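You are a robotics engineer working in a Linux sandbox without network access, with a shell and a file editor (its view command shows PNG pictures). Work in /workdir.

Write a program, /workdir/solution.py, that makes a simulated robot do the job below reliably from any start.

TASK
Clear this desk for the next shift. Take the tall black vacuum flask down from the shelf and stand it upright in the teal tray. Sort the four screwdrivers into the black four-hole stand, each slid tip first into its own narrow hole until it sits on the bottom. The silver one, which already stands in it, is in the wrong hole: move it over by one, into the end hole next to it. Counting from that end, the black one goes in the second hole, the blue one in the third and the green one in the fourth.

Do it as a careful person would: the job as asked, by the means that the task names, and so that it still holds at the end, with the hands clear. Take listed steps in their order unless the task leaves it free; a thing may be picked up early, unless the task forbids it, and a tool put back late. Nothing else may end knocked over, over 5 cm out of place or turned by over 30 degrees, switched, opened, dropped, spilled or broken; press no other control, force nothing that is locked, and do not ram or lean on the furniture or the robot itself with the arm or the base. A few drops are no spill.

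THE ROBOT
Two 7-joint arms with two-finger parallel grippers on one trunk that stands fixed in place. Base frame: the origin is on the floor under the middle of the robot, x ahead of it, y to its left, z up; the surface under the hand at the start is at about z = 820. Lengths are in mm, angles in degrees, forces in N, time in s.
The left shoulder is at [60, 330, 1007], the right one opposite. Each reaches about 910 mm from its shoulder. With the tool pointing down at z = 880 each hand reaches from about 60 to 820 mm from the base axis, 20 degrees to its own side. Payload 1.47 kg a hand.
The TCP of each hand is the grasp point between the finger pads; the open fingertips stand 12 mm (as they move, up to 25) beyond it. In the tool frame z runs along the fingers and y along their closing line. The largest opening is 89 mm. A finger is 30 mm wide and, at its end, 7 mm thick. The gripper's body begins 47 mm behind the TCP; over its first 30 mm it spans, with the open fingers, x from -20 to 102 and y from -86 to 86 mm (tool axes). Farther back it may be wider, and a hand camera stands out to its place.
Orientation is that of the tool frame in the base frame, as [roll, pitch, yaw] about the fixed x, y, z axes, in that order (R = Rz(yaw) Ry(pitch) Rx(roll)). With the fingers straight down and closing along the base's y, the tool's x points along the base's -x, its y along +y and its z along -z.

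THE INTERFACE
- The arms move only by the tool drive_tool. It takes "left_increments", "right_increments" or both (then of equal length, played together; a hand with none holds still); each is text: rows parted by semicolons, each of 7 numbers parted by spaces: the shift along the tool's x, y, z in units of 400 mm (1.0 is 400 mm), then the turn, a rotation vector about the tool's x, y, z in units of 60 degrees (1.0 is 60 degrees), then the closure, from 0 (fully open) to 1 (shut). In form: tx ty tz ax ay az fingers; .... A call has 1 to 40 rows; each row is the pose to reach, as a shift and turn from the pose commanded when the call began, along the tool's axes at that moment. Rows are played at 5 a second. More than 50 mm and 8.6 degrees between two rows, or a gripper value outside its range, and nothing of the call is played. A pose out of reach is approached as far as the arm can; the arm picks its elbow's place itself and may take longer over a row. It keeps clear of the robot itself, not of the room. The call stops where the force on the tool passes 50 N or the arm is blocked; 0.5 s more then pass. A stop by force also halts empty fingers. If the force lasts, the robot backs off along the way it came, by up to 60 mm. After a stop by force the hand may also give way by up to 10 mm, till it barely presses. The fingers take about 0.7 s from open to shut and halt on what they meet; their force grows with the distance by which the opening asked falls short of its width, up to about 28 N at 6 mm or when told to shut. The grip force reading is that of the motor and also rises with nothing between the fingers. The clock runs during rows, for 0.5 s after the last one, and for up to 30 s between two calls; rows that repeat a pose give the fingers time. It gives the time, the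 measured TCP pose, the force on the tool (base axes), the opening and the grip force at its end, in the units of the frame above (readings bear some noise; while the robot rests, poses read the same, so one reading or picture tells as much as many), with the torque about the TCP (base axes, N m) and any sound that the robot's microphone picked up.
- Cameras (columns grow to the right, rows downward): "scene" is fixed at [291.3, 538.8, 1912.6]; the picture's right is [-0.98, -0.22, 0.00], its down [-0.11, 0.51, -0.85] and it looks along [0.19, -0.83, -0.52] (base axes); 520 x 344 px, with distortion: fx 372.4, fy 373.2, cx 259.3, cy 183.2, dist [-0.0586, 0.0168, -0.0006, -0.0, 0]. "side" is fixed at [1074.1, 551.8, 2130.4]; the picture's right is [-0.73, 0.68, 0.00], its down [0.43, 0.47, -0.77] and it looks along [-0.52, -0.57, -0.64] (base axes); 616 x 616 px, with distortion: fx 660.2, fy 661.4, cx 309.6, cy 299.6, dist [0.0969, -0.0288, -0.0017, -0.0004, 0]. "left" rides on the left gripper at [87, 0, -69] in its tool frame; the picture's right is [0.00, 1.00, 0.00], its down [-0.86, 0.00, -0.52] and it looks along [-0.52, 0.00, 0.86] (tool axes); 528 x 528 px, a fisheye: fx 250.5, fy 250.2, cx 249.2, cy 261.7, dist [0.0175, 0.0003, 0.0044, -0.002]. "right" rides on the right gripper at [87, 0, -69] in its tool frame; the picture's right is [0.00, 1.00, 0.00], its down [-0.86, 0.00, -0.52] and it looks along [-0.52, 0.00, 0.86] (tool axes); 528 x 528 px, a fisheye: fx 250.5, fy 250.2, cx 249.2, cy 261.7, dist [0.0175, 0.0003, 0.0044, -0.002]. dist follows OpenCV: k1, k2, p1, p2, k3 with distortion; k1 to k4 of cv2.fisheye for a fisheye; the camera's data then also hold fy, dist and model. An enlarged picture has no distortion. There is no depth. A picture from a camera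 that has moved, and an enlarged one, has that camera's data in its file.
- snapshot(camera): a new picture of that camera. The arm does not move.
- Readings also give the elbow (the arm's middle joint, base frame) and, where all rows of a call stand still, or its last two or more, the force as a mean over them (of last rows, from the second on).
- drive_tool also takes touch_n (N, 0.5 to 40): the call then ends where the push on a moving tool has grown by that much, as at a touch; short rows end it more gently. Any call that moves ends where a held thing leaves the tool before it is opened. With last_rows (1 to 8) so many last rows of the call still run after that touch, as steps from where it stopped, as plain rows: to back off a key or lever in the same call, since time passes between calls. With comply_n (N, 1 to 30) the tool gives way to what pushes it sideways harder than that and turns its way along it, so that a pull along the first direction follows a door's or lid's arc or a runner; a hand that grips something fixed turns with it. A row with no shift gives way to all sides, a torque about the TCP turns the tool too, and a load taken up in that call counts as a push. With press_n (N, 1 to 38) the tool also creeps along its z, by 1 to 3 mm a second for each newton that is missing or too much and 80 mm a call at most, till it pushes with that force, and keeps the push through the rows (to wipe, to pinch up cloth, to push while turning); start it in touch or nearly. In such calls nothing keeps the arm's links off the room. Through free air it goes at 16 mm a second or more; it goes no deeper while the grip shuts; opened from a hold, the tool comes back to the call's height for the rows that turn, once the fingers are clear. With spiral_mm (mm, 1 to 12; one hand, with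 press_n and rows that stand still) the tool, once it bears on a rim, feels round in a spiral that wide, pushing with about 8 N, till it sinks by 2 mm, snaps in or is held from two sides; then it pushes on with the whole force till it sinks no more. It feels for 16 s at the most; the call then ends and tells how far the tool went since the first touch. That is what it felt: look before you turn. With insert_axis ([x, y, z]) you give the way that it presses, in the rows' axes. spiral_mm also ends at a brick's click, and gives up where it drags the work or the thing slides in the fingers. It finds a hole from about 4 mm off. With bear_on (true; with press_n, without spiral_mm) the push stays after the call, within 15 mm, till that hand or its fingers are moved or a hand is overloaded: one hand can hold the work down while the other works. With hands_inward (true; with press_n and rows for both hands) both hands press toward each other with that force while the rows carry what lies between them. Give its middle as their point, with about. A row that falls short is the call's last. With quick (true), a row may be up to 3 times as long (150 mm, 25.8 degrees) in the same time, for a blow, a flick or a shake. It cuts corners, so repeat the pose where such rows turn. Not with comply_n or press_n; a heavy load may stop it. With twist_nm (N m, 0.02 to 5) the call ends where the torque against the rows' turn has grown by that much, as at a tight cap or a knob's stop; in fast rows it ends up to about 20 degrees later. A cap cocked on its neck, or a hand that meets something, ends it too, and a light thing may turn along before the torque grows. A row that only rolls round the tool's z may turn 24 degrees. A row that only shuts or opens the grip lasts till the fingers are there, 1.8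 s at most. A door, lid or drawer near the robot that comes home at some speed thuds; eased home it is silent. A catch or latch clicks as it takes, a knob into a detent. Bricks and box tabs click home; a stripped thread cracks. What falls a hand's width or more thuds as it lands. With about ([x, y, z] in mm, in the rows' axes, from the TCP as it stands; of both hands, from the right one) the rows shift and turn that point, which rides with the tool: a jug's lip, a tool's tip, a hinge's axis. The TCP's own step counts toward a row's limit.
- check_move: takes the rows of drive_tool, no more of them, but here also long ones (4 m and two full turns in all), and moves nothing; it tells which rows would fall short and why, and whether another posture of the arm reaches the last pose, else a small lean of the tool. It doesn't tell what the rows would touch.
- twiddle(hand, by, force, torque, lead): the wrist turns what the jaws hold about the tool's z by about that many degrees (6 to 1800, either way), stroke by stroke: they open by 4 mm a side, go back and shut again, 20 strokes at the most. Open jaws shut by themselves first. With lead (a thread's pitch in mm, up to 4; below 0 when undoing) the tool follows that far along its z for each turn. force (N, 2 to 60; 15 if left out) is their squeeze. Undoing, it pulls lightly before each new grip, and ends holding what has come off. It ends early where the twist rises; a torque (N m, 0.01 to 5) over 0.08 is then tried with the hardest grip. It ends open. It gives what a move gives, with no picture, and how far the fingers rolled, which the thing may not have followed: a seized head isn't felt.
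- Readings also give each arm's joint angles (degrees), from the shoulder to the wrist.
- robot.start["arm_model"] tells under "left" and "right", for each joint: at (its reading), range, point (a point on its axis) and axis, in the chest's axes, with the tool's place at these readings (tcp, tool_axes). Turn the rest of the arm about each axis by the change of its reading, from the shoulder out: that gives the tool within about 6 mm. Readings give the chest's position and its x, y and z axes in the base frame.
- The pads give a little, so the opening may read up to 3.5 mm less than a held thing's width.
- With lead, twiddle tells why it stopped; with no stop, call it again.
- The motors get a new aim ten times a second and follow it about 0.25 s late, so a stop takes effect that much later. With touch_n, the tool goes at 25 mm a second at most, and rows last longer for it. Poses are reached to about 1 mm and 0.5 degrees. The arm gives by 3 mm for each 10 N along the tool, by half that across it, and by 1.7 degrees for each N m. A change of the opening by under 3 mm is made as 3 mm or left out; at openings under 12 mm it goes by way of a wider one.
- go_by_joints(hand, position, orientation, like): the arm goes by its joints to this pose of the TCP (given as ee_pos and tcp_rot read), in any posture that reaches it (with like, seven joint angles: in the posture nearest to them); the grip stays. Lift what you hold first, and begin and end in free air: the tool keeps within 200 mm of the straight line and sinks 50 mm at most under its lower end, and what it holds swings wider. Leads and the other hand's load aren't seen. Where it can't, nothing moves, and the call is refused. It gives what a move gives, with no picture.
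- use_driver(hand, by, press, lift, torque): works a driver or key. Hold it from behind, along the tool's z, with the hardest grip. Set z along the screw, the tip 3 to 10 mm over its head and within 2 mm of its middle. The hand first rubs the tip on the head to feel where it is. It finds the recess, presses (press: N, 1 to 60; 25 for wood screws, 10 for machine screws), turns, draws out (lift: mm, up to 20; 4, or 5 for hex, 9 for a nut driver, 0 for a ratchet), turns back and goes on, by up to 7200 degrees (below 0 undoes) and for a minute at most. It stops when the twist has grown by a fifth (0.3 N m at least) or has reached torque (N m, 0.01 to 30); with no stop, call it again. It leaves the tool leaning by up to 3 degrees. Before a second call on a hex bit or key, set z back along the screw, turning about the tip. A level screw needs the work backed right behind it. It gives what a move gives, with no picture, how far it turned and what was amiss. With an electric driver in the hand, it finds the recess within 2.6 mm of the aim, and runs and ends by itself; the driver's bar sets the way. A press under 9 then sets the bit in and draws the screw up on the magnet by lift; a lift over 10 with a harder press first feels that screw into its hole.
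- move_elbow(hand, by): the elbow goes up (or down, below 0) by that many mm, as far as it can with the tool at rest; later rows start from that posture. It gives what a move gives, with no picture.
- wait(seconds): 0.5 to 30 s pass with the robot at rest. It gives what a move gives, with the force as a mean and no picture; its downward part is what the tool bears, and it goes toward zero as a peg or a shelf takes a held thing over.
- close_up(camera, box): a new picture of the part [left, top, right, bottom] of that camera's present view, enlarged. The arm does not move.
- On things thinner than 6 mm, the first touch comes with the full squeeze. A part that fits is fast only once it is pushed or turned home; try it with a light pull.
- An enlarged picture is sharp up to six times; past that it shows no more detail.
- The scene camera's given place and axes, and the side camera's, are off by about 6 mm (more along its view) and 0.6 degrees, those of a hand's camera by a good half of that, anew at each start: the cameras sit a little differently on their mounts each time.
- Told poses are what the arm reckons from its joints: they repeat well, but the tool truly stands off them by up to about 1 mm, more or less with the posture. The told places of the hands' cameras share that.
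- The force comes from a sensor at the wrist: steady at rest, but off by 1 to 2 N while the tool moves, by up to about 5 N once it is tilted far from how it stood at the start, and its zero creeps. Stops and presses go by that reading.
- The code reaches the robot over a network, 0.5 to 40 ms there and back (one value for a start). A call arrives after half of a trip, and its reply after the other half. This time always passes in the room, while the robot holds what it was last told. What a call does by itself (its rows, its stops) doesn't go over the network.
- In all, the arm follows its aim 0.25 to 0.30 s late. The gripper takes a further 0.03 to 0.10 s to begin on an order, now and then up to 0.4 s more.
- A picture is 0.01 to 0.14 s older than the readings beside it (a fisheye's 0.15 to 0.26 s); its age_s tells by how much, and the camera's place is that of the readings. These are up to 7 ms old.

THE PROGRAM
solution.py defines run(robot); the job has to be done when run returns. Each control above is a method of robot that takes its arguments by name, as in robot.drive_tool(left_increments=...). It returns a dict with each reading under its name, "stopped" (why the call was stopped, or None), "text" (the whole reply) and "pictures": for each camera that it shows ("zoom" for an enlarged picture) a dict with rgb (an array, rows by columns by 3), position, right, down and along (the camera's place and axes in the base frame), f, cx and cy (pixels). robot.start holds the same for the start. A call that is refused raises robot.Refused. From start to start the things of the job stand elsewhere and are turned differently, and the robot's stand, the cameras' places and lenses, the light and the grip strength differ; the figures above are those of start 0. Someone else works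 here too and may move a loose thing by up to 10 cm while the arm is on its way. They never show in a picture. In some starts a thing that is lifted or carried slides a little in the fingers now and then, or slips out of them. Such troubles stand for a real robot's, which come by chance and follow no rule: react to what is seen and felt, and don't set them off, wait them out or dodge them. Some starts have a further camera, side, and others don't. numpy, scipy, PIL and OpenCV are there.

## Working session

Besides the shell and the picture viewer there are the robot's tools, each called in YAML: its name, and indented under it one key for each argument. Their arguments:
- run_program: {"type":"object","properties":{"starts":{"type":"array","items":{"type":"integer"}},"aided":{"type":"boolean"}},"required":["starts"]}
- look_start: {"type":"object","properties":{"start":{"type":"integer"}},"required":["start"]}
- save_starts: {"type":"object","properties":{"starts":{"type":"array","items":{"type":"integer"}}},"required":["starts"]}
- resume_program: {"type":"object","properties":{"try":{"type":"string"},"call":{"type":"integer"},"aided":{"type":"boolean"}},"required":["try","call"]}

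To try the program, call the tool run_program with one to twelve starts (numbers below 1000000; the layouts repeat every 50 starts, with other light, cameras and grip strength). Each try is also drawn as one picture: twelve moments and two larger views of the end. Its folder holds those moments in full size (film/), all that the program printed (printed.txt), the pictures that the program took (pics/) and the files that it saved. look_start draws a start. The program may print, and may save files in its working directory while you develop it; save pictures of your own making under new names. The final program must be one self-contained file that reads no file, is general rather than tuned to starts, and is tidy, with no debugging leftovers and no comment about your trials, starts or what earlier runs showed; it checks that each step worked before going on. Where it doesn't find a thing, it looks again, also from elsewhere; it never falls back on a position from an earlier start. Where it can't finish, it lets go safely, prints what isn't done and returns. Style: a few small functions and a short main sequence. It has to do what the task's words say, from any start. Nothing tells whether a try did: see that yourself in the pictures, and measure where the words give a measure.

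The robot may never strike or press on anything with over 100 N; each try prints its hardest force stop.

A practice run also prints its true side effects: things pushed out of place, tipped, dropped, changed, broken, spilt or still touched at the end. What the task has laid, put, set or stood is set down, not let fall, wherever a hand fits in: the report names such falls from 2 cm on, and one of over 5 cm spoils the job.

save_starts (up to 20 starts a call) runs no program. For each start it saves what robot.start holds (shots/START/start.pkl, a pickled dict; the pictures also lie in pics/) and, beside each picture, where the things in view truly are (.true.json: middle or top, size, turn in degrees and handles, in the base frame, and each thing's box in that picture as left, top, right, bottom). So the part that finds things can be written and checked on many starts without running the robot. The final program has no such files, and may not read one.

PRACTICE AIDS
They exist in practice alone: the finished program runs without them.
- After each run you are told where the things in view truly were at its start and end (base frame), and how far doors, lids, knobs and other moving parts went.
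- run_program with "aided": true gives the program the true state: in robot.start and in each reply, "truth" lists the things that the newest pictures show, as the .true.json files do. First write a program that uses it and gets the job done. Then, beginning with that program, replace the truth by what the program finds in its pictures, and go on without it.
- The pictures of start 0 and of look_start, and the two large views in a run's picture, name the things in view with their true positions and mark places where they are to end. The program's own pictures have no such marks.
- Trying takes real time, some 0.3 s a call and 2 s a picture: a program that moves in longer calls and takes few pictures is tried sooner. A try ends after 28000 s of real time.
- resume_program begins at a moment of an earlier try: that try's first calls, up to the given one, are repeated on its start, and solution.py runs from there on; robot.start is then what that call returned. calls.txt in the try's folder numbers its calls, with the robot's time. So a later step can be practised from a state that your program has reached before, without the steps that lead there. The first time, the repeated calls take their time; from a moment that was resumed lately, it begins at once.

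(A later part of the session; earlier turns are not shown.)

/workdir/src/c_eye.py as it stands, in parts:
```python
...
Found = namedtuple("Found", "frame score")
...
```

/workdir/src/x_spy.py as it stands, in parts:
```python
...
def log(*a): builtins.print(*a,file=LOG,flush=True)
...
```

run_program:
  starts: [6,0,1,3,4,5,7,11]
  aided: true

```text
start 6: the program ran to its end; ended at 285 s after 168 calls; force stops 0; side effects: none; picture: runs/017_start6/film.png
truly, at the start (base frame, mm): vacuum flask middle [565.0, -665.0, 1416.0], turned -92.0 degrees; job tray middle [771.0, -346.0, 836.0], turned -135.0 degrees; screwdriver middle [622.0, -471.0, 890.0], turned -135.0 degrees; desk stand hole one top [640.0, -449.0, 828.0], turned -135.0 degrees; screwdriver middle [473.0, -515.0, 826.0], turned -135.0 degrees; desk stand hole two top [619.0, -470.0, 828.0], turned -135.0 degrees; screwdriver middle [437.0, -550.0, 826.0], turned -135.0 degrees; desk stand hole three top [598.0, -491.0, 828.0], turned -135.0 degrees; screwdriver middle [402.0, -586.0, 826.0], turned -135.0 degrees; desk stand hole four top [576.0, -513.0, 828.0], turned -135.0 degrees; light bar wall switch middle [398.0, -879.0, 1067.0], turned to 12.0 degrees (shut -12.0, open 12.0); solder reel middle [226.0, -1117.0, 1353.0], turned -135.0 degrees; ceramic fuse middle [64.0, -771.0, 824.0], turned -115.0 degrees; solder reel middle [226.0, -1117.0, 1379.0], turned -95.0 degrees; lithium cell middle [230.0, -930.0, 852.0], turned -135.0 degrees; contact plate middle [106.0, -884.0, 832.0], turned -135.0 degrees
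truly, at the end (base frame, mm): vacuum flask middle [762.0, -363.0, 934.0], turned -114.0 degrees; job tray middle [771.0, -346.0, 836.0], turned -135.0 degrees; screwdriver middle [643.0, -449.0, 890.0], turned -140.0 degrees; desk stand hole one top [640.0, -449.0, 828.0], turned -135.0 degrees; screwdriver middle [621.0, -470.0, 890.0], turned 120.0 degrees; desk stand hole two top [619.0, -470.0, 828.0], turned -135.0 degrees; screwdriver middle [595.0, -492.0, 890.0], turned 142.0 degrees; desk stand hole three top [598.0, -491.0, 828.0], turned -135.0 degrees; screwdriver middle [576.0, -515.0, 890.0], turned 60.0 degrees; desk stand hole four top [576.0, -513.0, 828.0], turned -135.0 degrees; screwdriver stand middle [608.0, -481.0, 857.0], turned -135.0 degrees; hot air wand cord middle [743.0, -375.0, 1198.0]; shelf power supply power switch middle [659.0, -410.0, 1335.0], turned to 12.0 degrees (shut -12.0, open 12.0); shelf power supply output button middle [611.0, -459.0, 1378.0], slid to -0.0 (shut 0.0, open 3.0); shelf power supply voltage dial middle [645.0, -415.0, 1374.0], turned to 120.0 degrees (shut 0.0, open 240.0)
truly, parts that move: light bar wall switch turns from -12 (shut) to 12 (open) degrees: 12 at the start, 12 to 12 on the way, 12 at the end; shelf power supply output button slides from 0 (shut) to 3 (open) mm: -0 at the start, -0 to -0 on the way, -0 at the end; shelf power supply power switch turns from -12 (shut) to 12 (open) degrees: 12 at the start, 12 to 12 on the way, 12 at the end; shelf power supply voltage dial turns from 0 (shut) to 240 (open) degrees: 120 at the start, 120 to 120 on the way, 120 at the end; wide rework station iron heat dial turns from 0 (shut) to 240 (open) degrees: 0 at the start, 0 to 0 on the way, 0 at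 the end; stereo microscope focus knob turns from 0 (shut) to 240 (open) degrees: 0 at the start, 0 to 0 on the way, 0 at the end; stereo microscope ring light switch turns from -12 (shut) to 12 (open) degrees: -12 at the start, -12 to -12 on the way, -12 at the end; wide rework station iron switch turns from -12 (shut) to 12 (open) degrees: -12 at the start, -12 to -12 on the way, -12 at the end
Done: the flask is in the tray, the screwdrivers are sorted.

start 0: the program ran to its end; ended at 374 s after 216 calls; force stops 0; side effects: none; picture: runs/017_start0/film.png
truly, at the start (base frame, mm): vacuum flask middle [585.0, -622.0, 1416.0], turned 31.0 degrees; job tray middle [771.0, -346.0, 836.0], turned -135.0 degrees; screwdriver middle [622.0, -471.0, 890.0], turned -135.0 degrees; desk stand hole one top [640.0, -449.0, 828.0], turned -135.0 degrees; screwdriver middle [473.0, -515.0, 826.0], turned -135.0 degrees; desk stand hole two top [619.0, -470.0, 828.0], turned -135.0 degrees; screwdriver middle [437.0, -550.0, 826.0], turned -135.0 degrees; desk stand hole three top [598.0, -491.0, 828.0], turned -135.0 degrees; screwdriver middle [402.0, -586.0, 826.0], turned -135.0 degrees; desk stand hole four top [576.0, -513.0, 828.0], turned -135.0 degrees; light bar wall switch middle [398.0, -879.0, 1067.0], turned to 12.0 degrees (shut -12.0, open 12.0); solder reel middle [226.0, -1117.0, 1353.0], turned -135.0 degrees; ceramic fuse middle [64.0, -771.0, 824.0], turned -115.0 degrees; solder reel middle [226.0, -1117.0, 1379.0], turned -95.0 degrees; lithium cell middle [230.0, -930.0, 852.0], turned -135.0 degrees; contact plate middle [106.0, -884.0, 832.0], turned -135.0 degrees
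truly, at the end (base frame, mm): vacuum flask middle [778.0, -312.0, 934.0], turned 66.0 degrees; job tray middle [771.0, -346.0, 836.0], turned -135.0 degrees; screwdriver middle [639.0, -452.0, 890.0], turned -134.0 degrees; desk stand hole one top [636.0, -451.0, 828.0], turned -134.0 degrees; screwdriver middle [615.0, -475.0, 890.0], turned 144.0 degrees; desk stand hole two top [615.0, -473.0, 828.0], turned -134.0 degrees; screwdriver middle [592.0, -496.0, 890.0], turned 130.0 degrees; desk stand hole three top [595.0, -494.0, 828.0], turned -134.0 degrees; screwdriver middle [571.0, -517.0, 890.0], turned 78.0 degrees; desk stand hole four top [574.0, -516.0, 828.0], turned -134.0 degrees; screwdriver stand middle [605.0, -484.0, 857.0], turned -134.0 degrees; hot air wand cord middle [742.0, -375.0, 1198.0]; shelf power supply power switch middle [659.0, -410.0, 1335.0], turned to 12.0 degrees (shut -12.0, open 12.0); shelf power supply output button middle [611.0, -459.0, 1378.0], slid to -0.0 (shut 0.0, open 3.0); shelf power supply voltage dial middle [645.0, -415.0, 1374.0], turned to 120.0 degrees (shut 0.0, open 240.0)
truly, parts that move: light bar wall switch turns from -12 (shut) to 12 (open) degrees: 12 at the start, 12 to 12 on the way, 12 at the end; shelf power supply output button slides from 0 (shut) to 3 (open) mm: -0 at the start, -0 to -0 on the way, -0 at the end; shelf power supply power switch turns from -12 (shut) to 12 (open) degrees: 12 at the start, 12 to 12 on the way, 12 at the end; shelf power supply voltage dial turns from 0 (shut) to 240 (open) degrees: 120 at the start, 120 to 120 on the way, 120 at the end; wide rework station iron switch turns from -12 (shut) to 12 (open) degrees: -12 at the start, -12 to -12 on the way, -12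 at the end; wide rework station iron heat dial turns from 0 (shut) to 240 (open) degrees: 0 at the start, 0 to 0 on the way, 0 at the end; stereo microscope focus knob turns from 0 (shut) to 240 (open) degrees: 0 at the start, 0 to 0 on the way, 0 at the end; stereo microscope ring light switch turns from -12 (shut) to 12 (open) degrees: -12 at the start, -12 to -12 on the way, -12 at the end
Trouble: the black screwdriver is not where it was.
Done: the flask is in the tray, the screwdrivers are sorted.

start 1: the program ran to its end; ended at 332 s after 182 calls; force stops 0; side effects: none; picture: runs/017_start1/film.png
truly, at the start (base frame, mm): vacuum flask middle [569.0, -653.0, 1416.0], turned -104.0 degrees; job tray middle [771.0, -346.0, 836.0], turned -135.0 degrees; screwdriver middle [622.0, -471.0, 890.0], turned -135.0 degrees; desk stand hole one top [640.0, -449.0, 828.0], turned -135.0 degrees; screwdriver middle [473.0, -515.0, 826.0], turned -135.0 degrees; desk stand hole two top [619.0, -470.0, 828.0], turned -135.0 degrees; screwdriver middle [437.0, -550.0, 826.0], turned -135.0 degrees; desk stand hole three top [598.0, -491.0, 828.0], turned -135.0 degrees; screwdriver middle [402.0, -586.0, 826.0], turned -135.0 degrees; desk stand hole four top [576.0, -513.0, 828.0], turned -135.0 degrees; solder reel middle [226.0, -1117.0, 1353.0], turned -135.0 degrees; ceramic fuse middle [64.0, -771.0, 824.0], turned -115.0 degrees; solder reel middle [226.0, -1117.0, 1379.0], turned -95.0 degrees; lithium cell middle [230.0, -930.0, 852.0], turned -135.0 degrees; contact plate middle [106.0, -884.0, 832.0], turned -135.0 degrees
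truly, at the end (base frame, mm): vacuum flask middle [743.0, -345.0, 934.0], turned -112.0 degrees; job tray middle [771.0, -346.0, 836.0], turned -135.0 degrees; screwdriver middle [642.0, -453.0, 890.0], turned -139.0 degrees; desk stand hole one top [639.0, -452.0, 828.0], turned -136.0 degrees; screwdriver middle [618.0, -476.0, 890.0], turned 102.0 degrees; desk stand hole two top [618.0, -473.0, 828.0], turned -136.0 degrees; screwdriver middle [593.0, -495.0, 890.0], turned 130.0 degrees; desk stand hole three top [596.0, -494.0, 828.0], turned -136.0 degrees; screwdriver middle [577.0, -514.0, 890.0], turned 70.0 degrees; desk stand hole four top [574.0, -514.0, 828.0], turned -136.0 degrees; screwdriver stand middle [607.0, -483.0, 857.0], turned -136.0 degrees; hot air wand cord middle [743.0, -375.0, 1198.0]; shelf power supply power switch middle [659.0, -410.0, 1335.0], turned to 12.0 degrees (shut -12.0, open 12.0); shelf power supply voltage dial middle [645.0, -415.0, 1374.0], turned to 120.0 degrees (shut 0.0, open 240.0)
truly, parts that move: shelf power supply power switch turns from -12 (shut) to 12 (open) degrees: 12 at the start, 12 to 12 on the way, 12 at the end; shelf power supply voltage dial turns from 0 (shut) to 240 (open) degrees: 120 at the start, 120 to 120 on the way, 120 at the end; wide rework station iron heat dial turns from 0 (shut) to 240 (open) degrees: 0 at the start, 0 to 0 on the way, 0 at the end; wide rework station iron switch turns from -12 (shut) to 12 (open) degrees: -12 at the start, -12 to -12 on the way, -12 at the end; shelf power supply output button slides from 0 (shut) to 3 (open) mm: -0 at the start, -0 to -0 on the way, -0 at the end; stereo microscope focus knob turns from 0 (shut) to 240 (open) degrees: 0 at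 the start, 0 to 0 on the way, 0 at the end; stereo microscope ring light switch turns from -12 (shut) to 12 (open) degrees: -12 at the start, -12 to -12 on the way, -12 at the end
Done: the flask is in the tray, the screwdrivers are sorted.

start 3: the program ran to its end; ended at 372 s after 205 calls; force stops 0; side effects: none; picture: runs/017_start3/film.png
truly, at the start (base frame, mm): vacuum flask middle [456.0, -560.0, 1416.0], turned 44.0 degrees; job tray middle [629.0, -276.0, 836.0], turned -135.0 degrees; screwdriver middle [480.0, -400.0, 890.0], turned -135.0 degrees; desk stand hole one top [499.0, -378.0, 828.0], turned -135.0 degrees; screwdriver middle [331.0, -444.0, 826.0], turned -135.0 degrees; desk stand hole two top [477.0, -400.0, 828.0], turned -135.0 degrees; screwdriver middle [296.0, -480.0, 826.0], turned -135.0 degrees; desk stand hole three top [456.0, -421.0, 828.0], turned -135.0 degrees; screwdriver middle [260.0, -515.0, 826.0], turned -135.0 degrees; desk stand hole four top [435.0, -442.0, 828.0], turned -135.0 degrees; light bar wall switch middle [257.0, -809.0, 1067.0], turned to 12.0 degrees (shut -12.0, open 12.0); shelf power supply output button middle [470.0, -388.0, 1378.0], slid to -0.0 (shut 0.0, open 3.0)
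truly, at the end (base frame, mm): vacuum flask middle [637.0, -241.0, 934.0], turned 63.0 degrees; job tray middle [629.0, -276.0, 836.0], turned -135.0 degrees; screwdriver middle [502.0, -379.0, 890.0], turned -138.0 degrees; desk stand hole one top [499.0, -378.0, 828.0], turned -135.0 degrees; screwdriver middle [479.0, -400.0, 889.0], turned 118.0 degrees; desk stand hole two top [477.0, -399.0, 828.0], turned -135.0 degrees; screwdriver middle [457.0, -418.0, 890.0], turned 15.0 degrees; desk stand hole three top [456.0, -421.0, 828.0], turned -135.0 degrees; screwdriver middle [432.0, -441.0, 890.0], turned -16.0 degrees; desk stand hole four top [435.0, -442.0, 828.0], turned -135.0 degrees; screwdriver stand middle [467.0, -410.0, 857.0], turned -135.0 degrees; hot air wand cord middle [601.0, -304.0, 1198.0]; shelf power supply power switch middle [517.0, -339.0, 1335.0], turned to 12.0 degrees (shut -12.0, open 12.0); shelf power supply output button middle [470.0, -388.0, 1378.0], slid to -0.0 (shut 0.0, open 3.0); shelf power supply voltage dial middle [504.0, -344.0, 1374.0], turned to 120.0 degrees (shut 0.0, open 240.0)
truly, parts that move: light bar wall switch turns from -12 (shut) to 12 (open) degrees: 12 at the start, 12 to 12 on the way, 12 at the end; shelf power supply output button slides from 0 (shut) to 3 (open) mm: -0 at the start, -0 to -0 on the way, -0 at the end; shelf power supply power switch turns from -12 (shut) to 12 (open) degrees: 12 at the start, 12 to 12 on the way, 12 at the end; shelf power supply voltage dial turns from 0 (shut) to 240 (open) degrees: 120 at the start, 120 to 120 on the way, 120 at the end; wide rework station iron heat dial turns from 0 (shut) to 240 (open) degrees: 0 at the start, 0 to 0 on the way, 0 at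 the end; wide rework station air flow dial turns from 0 (shut) to 240 (open) degrees: 120 at the start, 120 to 120 on the way, 120 at the end; wide rework station iron switch turns from -12 (shut) to 12 (open) degrees: -12 at the start, -12 to -12 on the way, -12 at the end; stereo microscope focus knob turns from 0 (shut) to 240 (open) degrees: 0 at the start, 0 to 0 on the way, 0 at the end
Trouble: the right arm has no room for its next move.
Done: the flask is in the tray, the screwdrivers are sorted.

start 4: the program ran to its end; ended at 248 s after 143 calls; force stops 0; side effects: none; picture: runs/017_start4/film.png
truly, at the start (base frame, mm): vacuum flask middle [531.0, -692.0, 1416.0], turned 25.0 degrees; job tray middle [771.0, -346.0, 836.0], turned -135.0 degrees; screwdriver middle [622.0, -471.0, 890.0], turned -135.0 degrees; desk stand hole one top [640.0, -449.0, 828.0], turned -135.0 degrees; screwdriver middle [473.0, -515.0, 826.0], turned -135.0 degrees; desk stand hole two top [619.0, -470.0, 828.0], turned -135.0 degrees; screwdriver middle [437.0, -550.0, 826.0], turned -135.0 degrees; desk stand hole three top [598.0, -491.0, 828.0], turned -135.0 degrees; screwdriver middle [402.0, -586.0, 826.0], turned -135.0 degrees; desk stand hole four top [576.0, -513.0, 828.0], turned -135.0 degrees; light bar wall switch middle [398.0, -879.0, 1067.0], turned to 12.0 degrees (shut -12.0, open 12.0); solder reel middle [226.0, -1117.0, 1353.0], turned -135.0 degrees; ceramic fuse middle [64.0, -771.0, 824.0], turned -115.0 degrees; solder reel middle [226.0, -1117.0, 1379.0], turned -95.0 degrees; lithium cell middle [230.0, -930.0, 852.0], turned -135.0 degrees; contact plate middle [106.0, -884.0, 832.0], turned -135.0 degrees
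truly, at the end (base frame, mm): vacuum flask middle [762.0, -300.0, 934.0], turned 61.0 degrees; job tray middle [771.0, -347.0, 836.0], turned -135.0 degrees; screwdriver middle [642.0, -448.0, 890.0], turned -138.0 degrees; desk stand hole one top [640.0, -449.0, 828.0], turned -135.0 degrees; screwdriver middle [618.0, -473.0, 890.0], turned 130.0 degrees; desk stand hole two top [619.0, -470.0, 828.0], turned -135.0 degrees; screwdriver middle [595.0, -491.0, 890.0], turned 147.0 degrees; desk stand hole three top [598.0, -491.0, 828.0], turned -135.0 degrees; screwdriver middle [575.0, -514.0, 890.0], turned 77.0 degrees; desk stand hole four top [576.0, -513.0, 828.0], turned -135.0 degrees; screwdriver stand middle [608.0, -481.0, 857.0], turned -135.0 degrees; hot air wand cord middle [743.0, -375.0, 1198.0]; shelf power supply power switch middle [659.0, -410.0, 1335.0], turned to 12.0 degrees (shut -12.0, open 12.0); shelf power supply output button middle [611.0, -459.0, 1378.0], slid to -0.0 (shut 0.0, open 3.0); shelf power supply voltage dial middle [645.0, -415.0, 1374.0], turned to 120.0 degrees (shut 0.0, open 240.0)
truly, parts that move: light bar wall switch turns from -12 (shut) to 12 (open) degrees: 12 at the start, 12 to 12 on the way, 12 at the end; shelf power supply output button slides from 0 (shut) to 3 (open) mm: -0 at the start, -0 to -0 on the way, -0 at the end; shelf power supply power switch turns from -12 (shut) to 12 (open) degrees: 12 at the start, 12 to 12 on the way, 12 at the end; shelf power supply voltage dial turns from 0 (shut) to 240 (open) degrees: 120 at the start, 120 to 120 on the way, 120 at the end; wide rework station iron heat dial turns from 0 (shut) to 240 (open) degrees: 0 at the start, 0 to 0 on the way, 0 at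 the end; stereo microscope focus knob turns from 0 (shut) to 240 (open) degrees: 0 at the start, 0 to 0 on the way, 0 at the end; stereo microscope ring light switch turns from -12 (shut) to 12 (open) degrees: -12 at the start, -12 to -12 on the way, -12 at the end; wide rework station iron switch turns from -12 (shut) to 12 (open) degrees: -12 at the start, -12 to -12 on the way, -12 at the end
Done: the flask is in the tray, the screwdrivers are sorted.

start 5: the program ran to its end; ended at 321 s after 169 calls; force stops 0; side effects: none; picture: runs/017_start5/film.png
truly, at the start (base frame, mm): vacuum flask middle [453.0, -618.0, 1416.0], turned -135.0 degrees; job tray middle [629.0, -346.0, 836.0], turned -135.0 degrees; screwdriver middle [480.0, -471.0, 890.0], turned -135.0 degrees; desk stand hole one top [499.0, -449.0, 828.0], turned -135.0 degrees; screwdriver middle [331.0, -515.0, 826.0], turned -135.0 degrees; desk stand hole two top [477.0, -470.0, 828.0], turned -135.0 degrees; screwdriver middle [296.0, -550.0, 826.0], turned -135.0 degrees; desk stand hole three top [456.0, -491.0, 828.0], turned -135.0 degrees; screwdriver middle [260.0, -586.0, 826.0], turned -135.0 degrees; desk stand hole four top [435.0, -513.0, 828.0], turned -135.0 degrees; light bar wall switch middle [257.0, -879.0, 1067.0], turned to 12.0 degrees (shut -12.0, open 12.0); shelf power supply output button middle [470.0, -459.0, 1378.0], slid to -0.0 (shut 0.0, open 3.0); lithium cell middle [88.0, -930.0, 852.0], turned -135.0 degrees
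truly, at the end (base frame, mm): vacuum flask middle [624.0, -367.0, 934.0], turned -115.0 degrees; job tray middle [629.0, -347.0, 836.0], turned -135.0 degrees; screwdriver middle [506.0, -453.0, 890.0], turned -140.0 degrees; desk stand hole one top [503.0, -452.0, 828.0], turned -135.0 degrees; screwdriver middle [479.0, -474.0, 890.0], turned 138.0 degrees; desk stand hole two top [482.0, -473.0, 828.0], turned -135.0 degrees; screwdriver middle [458.0, -494.0, 890.0], turned 119.0 degrees; desk stand hole three top [460.0, -494.0, 828.0], turned -135.0 degrees; screwdriver middle [442.0, -515.0, 890.0], turned 70.0 degrees; desk stand hole four top [439.0, -516.0, 828.0], turned -135.0 degrees; screwdriver stand middle [471.0, -484.0, 857.0], turned -135.0 degrees; hot air wand cord middle [601.0, -375.0, 1198.0]; shelf power supply power switch middle [517.0, -410.0, 1335.0], turned to 12.0 degrees (shut -12.0, open 12.0); shelf power supply output button middle [470.0, -459.0, 1378.0], slid to -0.0 (shut 0.0, open 3.0); shelf power supply voltage dial middle [504.0, -415.0, 1374.0], turned to 120.0 degrees (shut 0.0, open 240.0)
truly, parts that move: light bar wall switch turns from -12 (shut) to 12 (open) degrees: 12 at the start, 12 to 12 on the way, 12 at the end; shelf power supply output button slides from 0 (shut) to 3 (open) mm: -0 at the start, -0 to -0 on the way, -0 at the end; shelf power supply power switch turns from -12 (shut) to 12 (open) degrees: 12 at the start, 12 to 12 on the way, 12 at the end; shelf power supply voltage dial turns from 0 (shut) to 240 (open) degrees: 120 at the start, 120 to 120 on the way, 120 at the end; wide rework station iron heat dial turns from 0 (shut) to 240 (open) degrees: 0 at the start, 0 to 0 on the way, 0 at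 the end; wide rework station iron switch turns from -12 (shut) to 12 (open) degrees: -12 at the start, -12 to -12 on the way, -12 at the end; stereo microscope ring light switch turns from -12 (shut) to 12 (open) degrees: -12 at the start, -12 to -12 on the way, -12 at the end; third chair height lever turns from 0 (shut) to 12 (open) degrees: -0 at the start, -0 to -0 on the way, -0 at the end
Done: the flask is in the tray, the screwdrivers are sorted.

start 7: the program ran to its end; ended at 313 s after 181 calls; force stops 0; side effects: none; picture: runs/017_start7/film.png
truly, at the start (base frame, mm): vacuum flask middle [516.0, -719.0, 1416.0], turned -126.0 degrees; job tray middle [771.0, -346.0, 836.0], turned -135.0 degrees; screwdriver middle [622.0, -471.0, 890.0], turned -135.0 degrees; desk stand hole one top [640.0, -449.0, 828.0], turned -135.0 degrees; screwdriver middle [473.0, -515.0, 826.0], turned -135.0 degrees; desk stand hole two top [619.0, -470.0, 828.0], turned -135.0 degrees; screwdriver middle [437.0, -550.0, 826.0], turned -135.0 degrees; desk stand hole three top [598.0, -491.0, 828.0], turned -135.0 degrees; screwdriver middle [402.0, -586.0, 826.0], turned -135.0 degrees; desk stand hole four top [576.0, -513.0, 828.0], turned -135.0 degrees; light bar wall switch middle [398.0, -879.0, 1067.0], turned to 12.0 degrees (shut -12.0, open 12.0); solder reel middle [226.0, -1117.0, 1353.0], turned -135.0 degrees; ceramic fuse middle [64.0, -771.0, 824.0], turned -115.0 degrees; solder reel middle [226.0, -1117.0, 1379.0], turned -95.0 degrees; lithium cell middle [230.0, -930.0, 852.0], turned -135.0 degrees; contact plate middle [106.0, -884.0, 832.0], turned -135.0 degrees
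truly, at the end (base frame, mm): vacuum flask middle [763.0, -360.0, 934.0], turned -114.0 degrees; job tray middle [771.0, -346.0, 836.0], turned -135.0 degrees; screwdriver middle [639.0, -445.0, 890.0], turned -137.0 degrees; desk stand hole one top [639.0, -447.0, 828.0], turned -134.0 degrees; screwdriver middle [618.0, -471.0, 890.0], turned 132.0 degrees; desk stand hole two top [618.0, -469.0, 828.0], turned -134.0 degrees; screwdriver middle [600.0, -491.0, 890.0], turned 120.0 degrees; desk stand hole three top [597.0, -490.0, 828.0], turned -134.0 degrees; screwdriver middle [574.0, -512.0, 890.0], turned 71.0 degrees; desk stand hole four top [576.0, -512.0, 828.0], turned -134.0 degrees; screwdriver stand middle [608.0, -480.0, 857.0], turned -134.0 degrees; hot air wand cord middle [742.0, -375.0, 1198.0]; shelf power supply power switch middle [659.0, -410.0, 1335.0], turned to 12.0 degrees (shut -12.0, open 12.0); shelf power supply output button middle [611.0, -459.0, 1378.0], slid to -0.0 (shut 0.0, open 3.0); shelf power supply voltage dial middle [645.0, -415.0, 1374.0], turned to 120.0 degrees (shut 0.0, open 240.0)
truly, parts that move: light bar wall switch turns from -12 (shut) to 12 (open) degrees: 12 at the start, 12 to 12 on the way, 12 at the end; shelf power supply output button slides from 0 (shut) to 3 (open) mm: -0 at the start, -0 to -0 on the way, -0 at the end; shelf power supply power switch turns from -12 (shut) to 12 (open) degrees: 12 at the start, 12 to 12 on the way, 12 at the end; shelf power supply voltage dial turns from 0 (shut) to 240 (open) degrees: 120 at the start, 120 to 120 on the way, 120 at the end; wide rework station iron switch turns from -12 (shut) to 12 (open) degrees: -12 at the start, -12 to -12 on the way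, -12 at the end; wide rework station iron heat dial turns from 0 (shut) to 240 (open) degrees: 0 at the start, 0 to 0 on the way, 0 at the end; orange multimeter range dial turns from 0 (shut) to 150 (open) degrees: 0 at the start, 0 to 0 on the way, 0 at the end; wide rework station air flow dial turns from 0 (shut) to 240 (open) degrees: 120 at the start, 120 to 120 on the way, 120 at the end
Trouble: the right arm has no room for its next move.
Done: the flask is in the tray, the screwdrivers are sorted.

start 11: the program ran to its end; ended at 415 s after 231 calls; force stops 0; side effects: none; picture: runs/017_start11/film.png
truly, at the start (base frame, mm): vacuum flask middle [798.0, -182.0, 1416.0], turned -80.0 degrees; job tray middle [740.0, 350.0, 836.0], turned -90.0 degrees; screwdriver middle [722.0, 157.0, 890.0], turned -90.0 degrees; desk stand hole one top [720.0, 185.0, 828.0], turned -90.0 degrees; screwdriver middle [648.0, 20.0, 826.0], turned -90.0 degrees; desk stand hole two top [720.0, 155.0, 828.0], turned -90.0 degrees; screwdriver middle [648.0, -30.0, 826.0], turned -90.0 degrees; desk stand hole three top [720.0, 125.0, 828.0], turned -90.0 degrees; screwdriver middle [648.0, -80.0, 826.0], turned -90.0 degrees; desk stand hole four top [720.0, 95.0, 828.0], turned -90.0 degrees; shelf power supply power switch middle [706.0, 226.0, 1335.0], turned to 12.0 degrees (shut -12.0, open 12.0); hot air wand cord middle [740.0, 310.0, 1198.0]; shelf power supply voltage dial middle [700.0, 213.0, 1374.0], turned to 120.0 degrees (shut 0.0, open 240.0); shelf power supply output button middle [707.0, 158.0, 1378.0], slid to -0.0 (shut 0.0, open 3.0)
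truly, at the end (base frame, mm): vacuum flask middle [747.0, 331.0, 934.0], turned -71.0 degrees; job tray middle [740.0, 350.0, 836.0], turned -90.0 degrees; screwdriver middle [721.0, 187.0, 890.0], turned -105.0 degrees; desk stand hole one top [720.0, 185.0, 828.0], turned -90.0 degrees; screwdriver middle [722.0, 157.0, 890.0], turned 175.0 degrees; desk stand hole two top [720.0, 155.0, 828.0], turned -90.0 degrees; screwdriver middle [718.0, 123.0, 890.0], turned 158.0 degrees; desk stand hole three top [720.0, 125.0, 828.0], turned -90.0 degrees; screwdriver middle [719.0, 96.0, 890.0], turned 94.0 degrees; desk stand hole four top [720.0, 95.0, 828.0], turned -90.0 degrees; screwdriver stand middle [720.0, 140.0, 857.0], turned -90.0 degrees; hot air wand cord middle [740.0, 310.0, 1198.0]; shelf power supply power switch middle [706.0, 226.0, 1335.0], turned to 12.0 degrees (shut -12.0, open 12.0); shelf power supply output button middle [707.0, 158.0, 1378.0], slid to -0.0 (shut 0.0, open 3.0); shelf power supply voltage dial middle [700.0, 213.0, 1374.0], turned to 120.0 degrees (shut 0.0, open 240.0)
truly, parts that move: shelf power supply power switch turns from -12 (shut) to 12 (open) degrees: 12 at the start, 12 to 12 on the way, 12 at the end; shelf power supply voltage dial turns from 0 (shut) to 240 (open) degrees: 120 at the start, 120 to 120 on the way, 120 at the end; shelf power supply output button slides from 0 (shut) to 3 (open) mm: -0 at the start, -0 to -0 on the way, -0 at the end; light bar wall switch turns from -12 (shut) to 12 (open) degrees: 12 at the start, 12 to 12 on the way, 12 at the end; wide rework station iron heat dial turns from 0 (shut) to 240 (open) degrees: 0 at the start, 0 to 0 on the way, 0 at the end; wide rework station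 iron switch turns from -12 (shut) to 12 (open) degrees: -12 at the start, -12 to -12 on the way, -12 at the end; stereo microscope focus knob turns from 0 (shut) to 240 (open) degrees: 0 at the start, 0 to 0 on the way, 0 at the end; stereo microscope ring light switch turns from -12 (shut) to 12 (open) degrees: -12 at the start, -12 to -12 on the way, -12 at the end
Trouble: the right arm has no room for its next move.
Trouble: the right arm has no room for its next move.
Done: the flask is in the tray, the screwdrivers are sorted.
```

```bash
cd /workdir; cat > lg.sh <<'E'
#!/bin/bash
for d in runs/$1_start*; do echo "## $d"; grep -E "CHANGE|>>>|PRESS|REFUSED|roll_flask|plan_|END|STOP" $d/log.txt | grep -v "changed by as much" | grep -v "plan_carry None" | sed -E 's/time_s.*//; s/ cam Found.*//; s/ +/ /g' | cut -c1-230; done
E
chmod +x lg.sh; ./lg.sh 017
```

```text
## runs/017_start0
28 t=40 == roll_flask 
 28 plan_carry right dip 12 goal [122.9 109.1 828. 110. ]
 PRESS 37 move_flask/roll_flask/drive [ 132.9 -284.9 1380.1] 
 57 plan_carry right dip 12 goal [119.3 108.2 828. 110. ]
 78 plan_sorting silver right swing 85
 101 plan_sorting black right swing 85
>>> Trouble: the black screwdriver is not where it was.
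 131 plan_sorting black right swing 85
 STOP 151 sort_driver/slide_in [ 107.5 -113.6 930.4] stopped in row 4 (right hand): it sank and bears again, or is held from two sides; the com
 PRESS 151 sort_driver/slide_in [ 107.5 -113.6 930.4] 
 162 plan_sorting blue right swing 85
 CHANGE 178 sort_driver/slide_in stand [110. -60. 828. -90. 0.] [108.6 -64.2 828. -89. 0. ] tcp [ 105.4 -147.5 930.8]
 PRESS 178 sort_driver/slide_in [ 105.4 -147.5 930.8] 
 189 plan_sorting green right swing 85
>>> Done: the flask is in the tray, the screwdrivers are sorted.
END 216 calls t 373.8 cpu 54 flask[119, 113, 828, 111, 0] tray[130, 105, 836, -90, 0] stand[109, -64, 828, -89, 0] sd[111, -63, 890, -89, 4][111, -96, 890, -171, 4][109, -127, 890, 175, 0][109, -157, 890, 123, 4]
## runs/017_start1
28 t=40 == roll_flask 
 28 plan_carry right dip 12 goal [120.1 112.6 828. -70. ]
 PRESS 36 move_flask/roll_flask/drive [ 140.5 -178.4 1381.2] 
 57 plan_carry right dip 12 goal [120.3 111.2 828. -70. ]
 80 plan_sorting silver right swing 85
 104 plan_sorting black right swing 85
 PRESS 119 sort_driver/slide_in [ 115.9 -110.6 929.4] 
 129 plan_sorting blue right swing 85
 155 plan_sorting green right swing 85
 STOP 171 sort_driver/slide_in [ 110.1 -170.2 929.9] stopped in row 4 (right hand): it sank and bears again, or is held from two sides; the com
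 PRESS 171 sort_driver/slide_in [ 110.1 -170.2 929.9] 
>>> Done: the flask is in the tray, the screwdrivers are sorted.
END 182 calls t 332.1 cpu 48 flask[100, 108, 828, -67, 0] tray[130, 105, 836, -90, 0] stand[111, -63, 828, -91, 0] sd[114, -61, 890, -94, 3][114, -95, 890, 147, 0][109, -126, 890, 175, 0][111, -151, 890, 115, 4]
## runs/017_start11
 25 plan_carry right dip -0 goal [ 100. -450. 820. -105.]
>>> Trouble: the right arm has no room for its next move.
 56 plan_carry right dip -0 goal [ 100. -450. 820. -105.]
>>> Trouble: the right arm has no room for its next move.
 REFUSED 83 move_flask/locate_flask/look_at/travel/hop_to it found no way there; nothing moved
 95 plan_carry left dip -0 goal [127.6 107.6 828. -70. ]
 140 plan_sorting silver right swing 75
 161 plan_sorting black right swing 85
 185 plan_sorting blue right swing 85
 208 plan_sorting green right swing 75
>>> Done: the flask is in the tray, the screwdrivers are sorted.
END 231 calls t 414.7 cpu 69 flask[130, 108, 828, -71, 0] tray[130, 105, 836, -90, 0] stand[110, -60, 828, -90, 0] sd[111, -58, 890, -105, 2][112, -88, 890, 175, 3][108, -122, 890, 158, 3][109, -149, 890, 94, 0]
## runs/017_start3
20 t=27 == roll_flask 
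 20 plan_carry right dip 12 goal [118.3 108.1 828. 110. ]
>>> Trouble: the right arm has no room for its next move.
50 t=79 == roll_flask 
 50 plan_carry right dip 12 goal [119.7 109.5 828. 110. ]
 PRESS 57 move_flask/roll_flask/drive [ 134. -269.8 1380.7] 
 85 plan_carry right dip 12 goal [119.7 109.2 828. 110. ]
 109 plan_sorting silver right swing 85
 STOP 125 sort_driver/slide_in [110.7 -72.5 935.7] stopped in row 4 (right hand): it sank and bears again, or is held from two sides; the com
 PRESS 125 sort_driver/slide_in [110.7 -72.5 935.7] 
 134 plan_sorting black right swing 75
 CHANGE 144 sort_driver/seize/grip driver [ 37.9 -225.5 826. -90. 90. ] [ 38.6 -229. 826. -90. 90. ] tcp [ -1.2 -229.4 845.7]
 158 plan_sorting blue right swing -20
 CHANGE 168 sort_driver/seize/grip driver [ 38.6 -275.7 826. -90. 90. ] [ 38.6 -278.5 826. -90. 90. ] tcp [ -0.4 -278.7 845.3]
 STOP 174 sort_driver/slide_in [ 91.4 -114.5 928.5] stopped in row 4 (right hand): it sank and bears again, or is held from two sides; the com
 PRESS 174 sort_driver/slide_in [ 91.4 -114.5 928.5] 
 182 plan_sorting green right swing 0
>>> Done: the flask is in the tray, the screwdrivers are sorted.
END 205 calls t 371.7 cpu 70 flask[118, 113, 828, 108, 0] tray[130, 104, 836, -90, 0] stand[110, -60, 828, -90, 0] sd[113, -59, 890, -93, 2][111, -90, 889, 163, 9][109, -118, 890, 60, 6][107, -152, 890, 29, 4]
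## runs/017_start4
 23 plan_carry right dip 12 goal [125.1 108.3 828. 110. ]
 CHANGE 35 move_flask/release/grip flask [111.2 114.3 832. 115. 6. ] [ 97.2 109.5 828. 106. 0. ] tcp [ 60.8 186. 971. ]
 42 plan_sorting silver right swing 85
 68 plan_sorting black right swing 85
 93 plan_sorting blue right swing 85
 118 plan_sorting green right swing 85
>>> Done: the flask is in the tray, the screwdrivers are sorted.
END 143 calls t 248.0 cpu 39 flask[97, 110, 828, 106, 0] tray[131, 105, 836, -90, 0] stand[110, -60, 828, -90, 0] sd[111, -58, 890, -93, 2][111, -93, 890, 175, 4][108, -122, 890, -168, 3][110, -152, 890, 122, 3]
## runs/017_start5
 31 plan_carry right dip 12 goal [122. 107.5 828. -70. ]
 REFUSED 34 move_flask/travel/hop_to it found no way there; nothing moved
 64 plan_sorting silver right swing 85
 CHANGE 81 sort_driver/slide_in stand [110. -60. 828. -90. 0.] [114.9 -59.3 828. -90. 0. ] tcp [112.9 -70.3 936.6]
 PRESS 81 sort_driver/slide_in [112.9 -70.3 936.6] 
 91 plan_sorting black right swing 85
 117 plan_sorting blue right swing 75
 142 plan_sorting green right swing 85
>>> Done: the flask is in the tray, the screwdrivers are sorted.
END 169 calls t 321.1 cpu 50 flask[133, 108, 828, -70, 0] tray[130, 104, 836, -90, 0] stand[115, -59, 828, -90, 0] sd[118, -58, 890, -95, 4][114, -92, 890, -177, 3][113, -121, 890, 164, 4][116, -147, 890, 115, 2]
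## runs/017_start6
23 t=32 == roll_flask 
 23 plan_carry right dip 12 goal [119.6 108. 828. -70. ]
 PRESS 31 move_flask/roll_flask/drive [ 144.1 -194.7 1378.5] 
 50 plan_carry right dip 12 goal [129. 108.3 828. -70. ]
 68 plan_sorting silver right swing 85
 92 plan_sorting black right swing 85
 116 plan_sorting blue right swing 85
 142 plan_sorting green right swing 75
>>> Done: the flask is in the tray, the screwdrivers are sorted.
END 168 calls t 284.5 cpu 41 flask[127, 109, 828, -69, 0] tray[130, 105, 836, -90, 0] stand[110, -60, 828, -90, 0] sd[112, -58, 890, -95, 3][111, -88, 890, 165, 3][109, -122, 890, -173, 3][111, -152, 890, 105, 2]
## runs/017_start7
>>> Trouble: the right arm has no room for its next move.
 REFUSED 36 move_flask/locate_flask/look_at/travel/hop_to it found no way there; nothing moved
 52 plan_carry right dip 12 goal [124. 105.7 828. -70. ]
 76 plan_sorting silver right swing 85
 STOP 94 sort_driver/slide_in [105.7 -73.9 936. ] stopped in row 4 (right hand): it sank and bears again, or is held from two sides; the com
 PRESS 94 sort_driver/slide_in [105.7 -73.9 936. ] 
 105 plan_sorting black right swing 85
 130 plan_sorting blue right swing 75
 156 plan_sorting green right swing 85
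>>> Done: the flask is in the tray, the screwdrivers are sorted.
END 181 calls t 312.7 cpu 48 flask[126, 111, 828, -69, 0] tray[130, 105, 836, -90, 0] stand[108, -59, 828, -89, 0] sd[106, -58, 890, -92, 2][110, -91, 890, 177, 5][111, -118, 890, 165, 2][108, -151, 890, 116, 4]
```

```bash
cd /workdir; f(){ echo "## $1"; grep -v -E "find_standing|find_tray" runs/017_start$1/log.txt | sed -E 's/time_s.*//; s/ +/ /g; s/stopped in row ([0-9]+).*/row \1/' | awk -v a=$2 -v b=$3 '{n=$1+0; if($1=="held"||$1=="STOP"||$1=="PRESS"||$1=="CHANGE"||$1=="REFUSED") n=$2+0; if($1==">>>") n=last; last=n; if(n>=a&&n<=b) print}' | cut -c1-170; }; f 0 101 182; f 4 20 37; f 1 57 72; f 11 20 135
```

```text
## 0
 101 find_flask [119.3 114.8 828. 110.9] s=0.55
 101 find_stand [ 110. -104.3 820. -0.4] s=0.85
 101 find_lying blue [ 100.1 -275. 826.1 -179.9] s=0.96
 101 find_lying black [ 119.3 -225.1 826.1 -180. ] s=0.73
 101 find_lying green [ 99.4 -324.9 826.1 -179.2] s=0.92
 101 survey ['black', 'blue', 'green']
101 t=165 == sort_driver black 
 101 find_lying black [ 119.3 -225.1 826.1 180. ] s=0.73
 101 plan_sorting black right swing 85
 111 find_lying black [ 98.3 -226.8 826.1 179.9] s=1.12
>>> Trouble: the black screwdriver is not where it was.
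111 t=181 == survey flask[119, 113, 828, 111, 0] tray[130, 105, 836, -90, 0] stand[110, -60, 828, -90, 0] sd[109, -59, 890, -93, 1][39, -225, 826, -90, 90][38, -275, 826,
 118 find_flask [118.6 114.7 828. 111. ] s=0.56
 118 find_stand [ 109.9 -104. 820. -0.1] s=0.84
 118 find_lying blue [ 100.1 -274.7 826.1 -179.8] s=0.96
 118 find_lying black [ 98.2 -225.3 826.1 179.7] s=0.62
 118 find_lying green [ 100.1 -325.4 826.1 -179.6] s=0.94
 118 survey ['black', 'blue', 'green']
118 t=189 == sort_driver black 
 118 find_lying black [ 98.1 -225.2 826.1 179.8] s=0.62
 127 find_lying black [ 144.6 -230.6 826.1 177.3] s=0.49
 131 find_lying black [ 97.7 -225.3 826.1 179.7] s=1.06
 131 plan_sorting black right swing 85
 143 find_lying black [ 98.7 -226.8 826.1 179.8] s=1.05
 held 146 [ -4. -227. 937.] [-40.8 0.3 20.1] 89.0 w 12.9
 held 147 [ 98. -239. 1048.] [-40.6 -0.1 21. ] 44.0 w 12.9
 held 148 [ 98. -239. 1048.] [-40.6 -0.1 21. ] 44.0 w 12.9
 148 find_stand [ 107.4 -106.3 820. 0.2] s=0.74
 held 149 [ 105. -110. 1023.] [-41.3 -0.6 20.7] 1.0 w 12.9
 STOP 150 sort_driver/slide_in/drive [ 105.3 -110.1 953.9] row 16
 held 150 [ 105. -110. 954.] [-40.9 -0.1 20.4] 1.0 w 12.9
 STOP 151 sort_driver/slide_in [ 107.5 -113.6 930.4] row 4
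 PRESS 151 sort_driver/slide_in [ 107.5 -113.6 930.4] 
 held 151 [ 107. -114. 930.] [-40.6 -0.6 20.6] 2.0 w 12.9
 151 slide_in True
153 t=250 == survey flask[119, 113, 828, 111, 0] tray[130, 105, 836, -90, 0] stand[110, -60, 828, -90, 0] sd[112, -58, 890, -93, 4][109, -92, 890, -171, 2][38, -275, 826,
 162 find_flask [119. 114.3 828. 110.9] s=0.56
 162 find_stand [ 110. -104.5 820. -0.2] s=0.78
 162 find_lying blue [ 100.3 -274.9 826.1 -179.8] s=0.97
 162 find_lying green [ 101.8 -325.2 826.1 -179.3] s=0.88
 162 survey ['blue', 'green']
162 t=261 == sort_driver blue 
 162 find_lying blue [ 100.2 -275. 826.1 -179.8] s=0.97
 162 plan_sorting blue right swing 85
 170 find_lying blue [ 98. -277.2 826.1 179.6] s=1.04
 held 173 [ -5. -277. 937.] [-41.6 -0.1 19.4] 90.0 w 13.2
 held 174 [ 99. -238. 1047.] [-41.5 -0.2 19.4] 45.0 w 13.2
 held 175 [ 99. -238. 1047.] [-41.5 -0.2 19.4] 45.0 w 13.2
 175 find_stand [ 107.6 -106.3 820. 0.4] s=0.68
 held 176 [ 106. -141. 1023.] [-41.5 -0.3 20. ] 1.0 w 13.2
 STOP 177 sort_driver/slide_in/drive [ 105.9 -139.8 954.4] row 16
 held 177 [ 106. -140. 954.] [-41.4 -0. 19.6] 0.0 w 13.2
 CHANGE 178 sort_driver/slide_in stand [110. -60. 828. -90. 0.] [108.6 -64.2 828. -89. 0. ] tcp [ 105.4 -147.5 930.8]
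 PRESS 178 sort_driver/slide_in [ 105.4 -147.5 930.8] 
 held 178 [ 105. -147. 931.] [-41.3 0.3 49.7] 4.0 w 13.2
 held 178 [ 105. -147. 931.] [-41. 0.4 19.2] 1.0 w 13.2
 178 slide_in True
180 t=314 == survey flask[119, 113, 828, 111, 0] tray[130, 105, 836, -90, 0] stand[109, -64, 828, -89, 0] sd[111, -63, 890, -89, 4][111, -96, 890, -171, 4][109, -126, 890
## 4
 23 find_flask [ 195.1 -331.3 1310. 69.9] s=0.85
 23 plan_carry right dip 12 goal [125.1 108.3 828. 110. ]
 29 find_flask [ 192.2 -330.4 1310. 69.4] s=0.61
 29 check_flask [ 192.8 -330.9 1310. 70.1]
 held 32 [ 211. -247. 1470.] flask [ 197.6 -329.8 1338. 70. 2. ] dz 132.3 w 16.0 Fz -4.8
 held 33 [ 60. 183. 997.] flask [108.7 112. 857. 114. 7. ] dz 139.8 w 16.0 Fz -5.7
 STOP 34 move_flask/drive [ 61.5 184.6 970.8] row 10
 held 34 [ 62. 185. 971.] flask [111.2 114.3 832. 115. 6. ] dz 138.8 w 16.0 Fz -3.1
 CHANGE 35 move_flask/release/grip flask [111.2 114.3 832. 115. 6. ] [ 97.2 109.5 828. 106. 0. ] tcp [ 60.8 186. 971. ]
36 t=61 == survey flask[97, 110, 828, 106, 0] tray[131, 105, 836, -90, 0] stand[110, -60, 828, -90, 0] sd[113, -88, 890, -90, 3][39, -225, 826, -90, 90][38, -275, 826, -9
## 1
 57 find_flask [ 212.8 -198.2 1310. -97. ] s=0.82
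 57 plan_carry right dip 12 goal [120.3 111.2 828. -70. ]
 67 find_flask [ 212.4 -198.7 1310. -97.4] s=0.46
 67 check_flask [ 212.3 -198.7 1310. -97.4]
 held 70 [ 190. -282. 1469.] flask [ 210. -201.2 1337. -96. 2. ] dz 132.3 w 15.9 Fz -4.9
 held 71 [116. 28. 999.] flask [ 92.2 109.1 860. -68. 2. ] dz 138.5 w 15.9 Fz -5.4
 STOP 72 move_flask/drive [124.6 26.6 966.3] row 13
 held 72 [125. 27. 966.] flask [102.1 107.7 829. -68. 1. ] dz 137.3 w 15.6 Fz -1.1
## 11
 25 find_flask [ 186.4 -404.5 1310. -81.2] s=0.91
 25 plan_carry right dip -0 goal [ 100. -450. 820. -105.]
 31 find_flask [ 183. -404.4 1310. -78.4] s=0.68
 31 check_flask [ 183.1 -404.4 1310. -78.4]
 held 34 [ 189. -490. 1467.] flask [ 182.6 -404.4 1338. -79. 1. ] dz 129.3 w 15.8 Fz -5.8
>>> Trouble: the right arm has no room for its next move.
 held 35 [ 190. -491. 1458.] flask [ 184.4 -405.3 1324. -81. 1. ] dz 134.4 w 15.8 Fz -5.7
 STOP 36 let_go/drive [ 189.2 -490.7 1443.6] row 6
 held 36 [ 189. -491. 1444.] flask [ 184.4 -404.3 1310. -81. 0. ] dz 133.6 w 15.5 Fz -4.6
38 t=61 == survey flask[184, -404, 1310, -81, 0] tray[130, 105, 836, -90, 0] stand[110, -60, 828, -90, 0] sd[112, -88, 890, -90, 3][38, -225, 826, -90, 90][38, -275, 826,
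 44 find_flask [189.5 115.1 828. -2.4] s=0.04
 44 find_stand [ 109.6 -104.8 820. -0.5] s=0.77
 44 find_lying green [ 101.8 -325.1 826.1 -180. ] s=0.75
 44 find_lying blue [ 100. -274.5 826.1 -179.8] s=0.90
 44 find_lying black [ 100.2 -225.3 826.1 179.9] s=0.97
 44 survey ['flask', 'silver', 'black', 'blue', 'green']
44 t=72 == move_flask 
 56 find_flask [ 186.1 -403.8 1310. -81.6] s=0.91
 56 plan_carry right dip -0 goal [ 100. -450. 820. -105.]
 61 find_flask [ 184.4 -405.3 1310. -80.5] s=0.68
 61 check_flask [ 184.1 -405.4 1310. -80.1]
 held 64 [ 187. -491. 1467.] flask [ 185. -405.3 1338. -80. 1. ] dz 129.1 w 15.8 Fz -5.5
 held 65 [ 45. -528. 987.] flask [ 78. -449.8 858. -105. 1. ] dz 128.8 w 15.8 Fz -5.7
 STOP 66 move_flask/drive [ 67.4 -529.5 946.9] row 20
 held 66 [ 67. -529. 947.] flask [ 101. -449.8 820. -105. 0. ] dz 126.9 w 15.8 Fz -3.5
>>> Trouble: the right arm has no room for its next move.
67 t=119 == survey flask[101, -450, 820, -105, 0] tray[130, 105, 836, -90, 0] stand[110, -60, 828, -90, 0] sd[112, -88, 890, -90, 3][38, -225, 826, -90, 90][38, -275, 826
 74 find_flask [188.3 111.9 828. -1.7] s=0.05
 74 find_stand [ 109.7 -105. 820. -0.2] s=0.77
 74 find_lying green [ 102.4 -324.5 826.1 -179.9] s=0.73
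 74 find_lying blue [ 100.3 -274.1 826.1 -179.5] s=0.91
 74 find_lying black [ -62.9 -225. 826.1 -0. ] s=0.96
 74 survey ['flask', 'silver', 'black', 'blue', 'green']
74 t=132 == move_flask 
 REFUSED 83 move_flask/locate_flask/look_at/travel/hop_to it found no way there; nothing moved
 95 find_flask [ 100.8 -450.8 820. -104.2] s=0.90
 95 plan_carry left dip -0 goal [127.6 107.6 828. -70. ]
 116 find_flask [ 99.4 -449.5 820. -103.7] s=0.68
 116 check_flask [ 99.4 -449.5 820. -103.7]
 held 119 [ 68. -530. 977.] flask [ 101. -450.8 847. -105. 1. ] dz 129.9 w 15.8 Fz -5.6
 held 120 [123. 24. 994.] flask [107.9 108.9 860. -72. 1. ] dz 134.4 w 15.8 Fz -5.7
 STOP 121 move_flask/drive [145.5 22.6 961. ] row 18
 held 121 [145. 23. 961.] flask [129.5 107.7 828. -71. 0. ] dz 133.0 w 15.8 Fz -3.1
123 t=214 == survey flask[130, 108, 828, -71, 0] tray[130, 105, 836, -90, 0] stand[110, -60, 828, -90, 0] sd[112, -88, 890, -90, 3][38, -225, 826, -90, 90][38, -275, 826,
```

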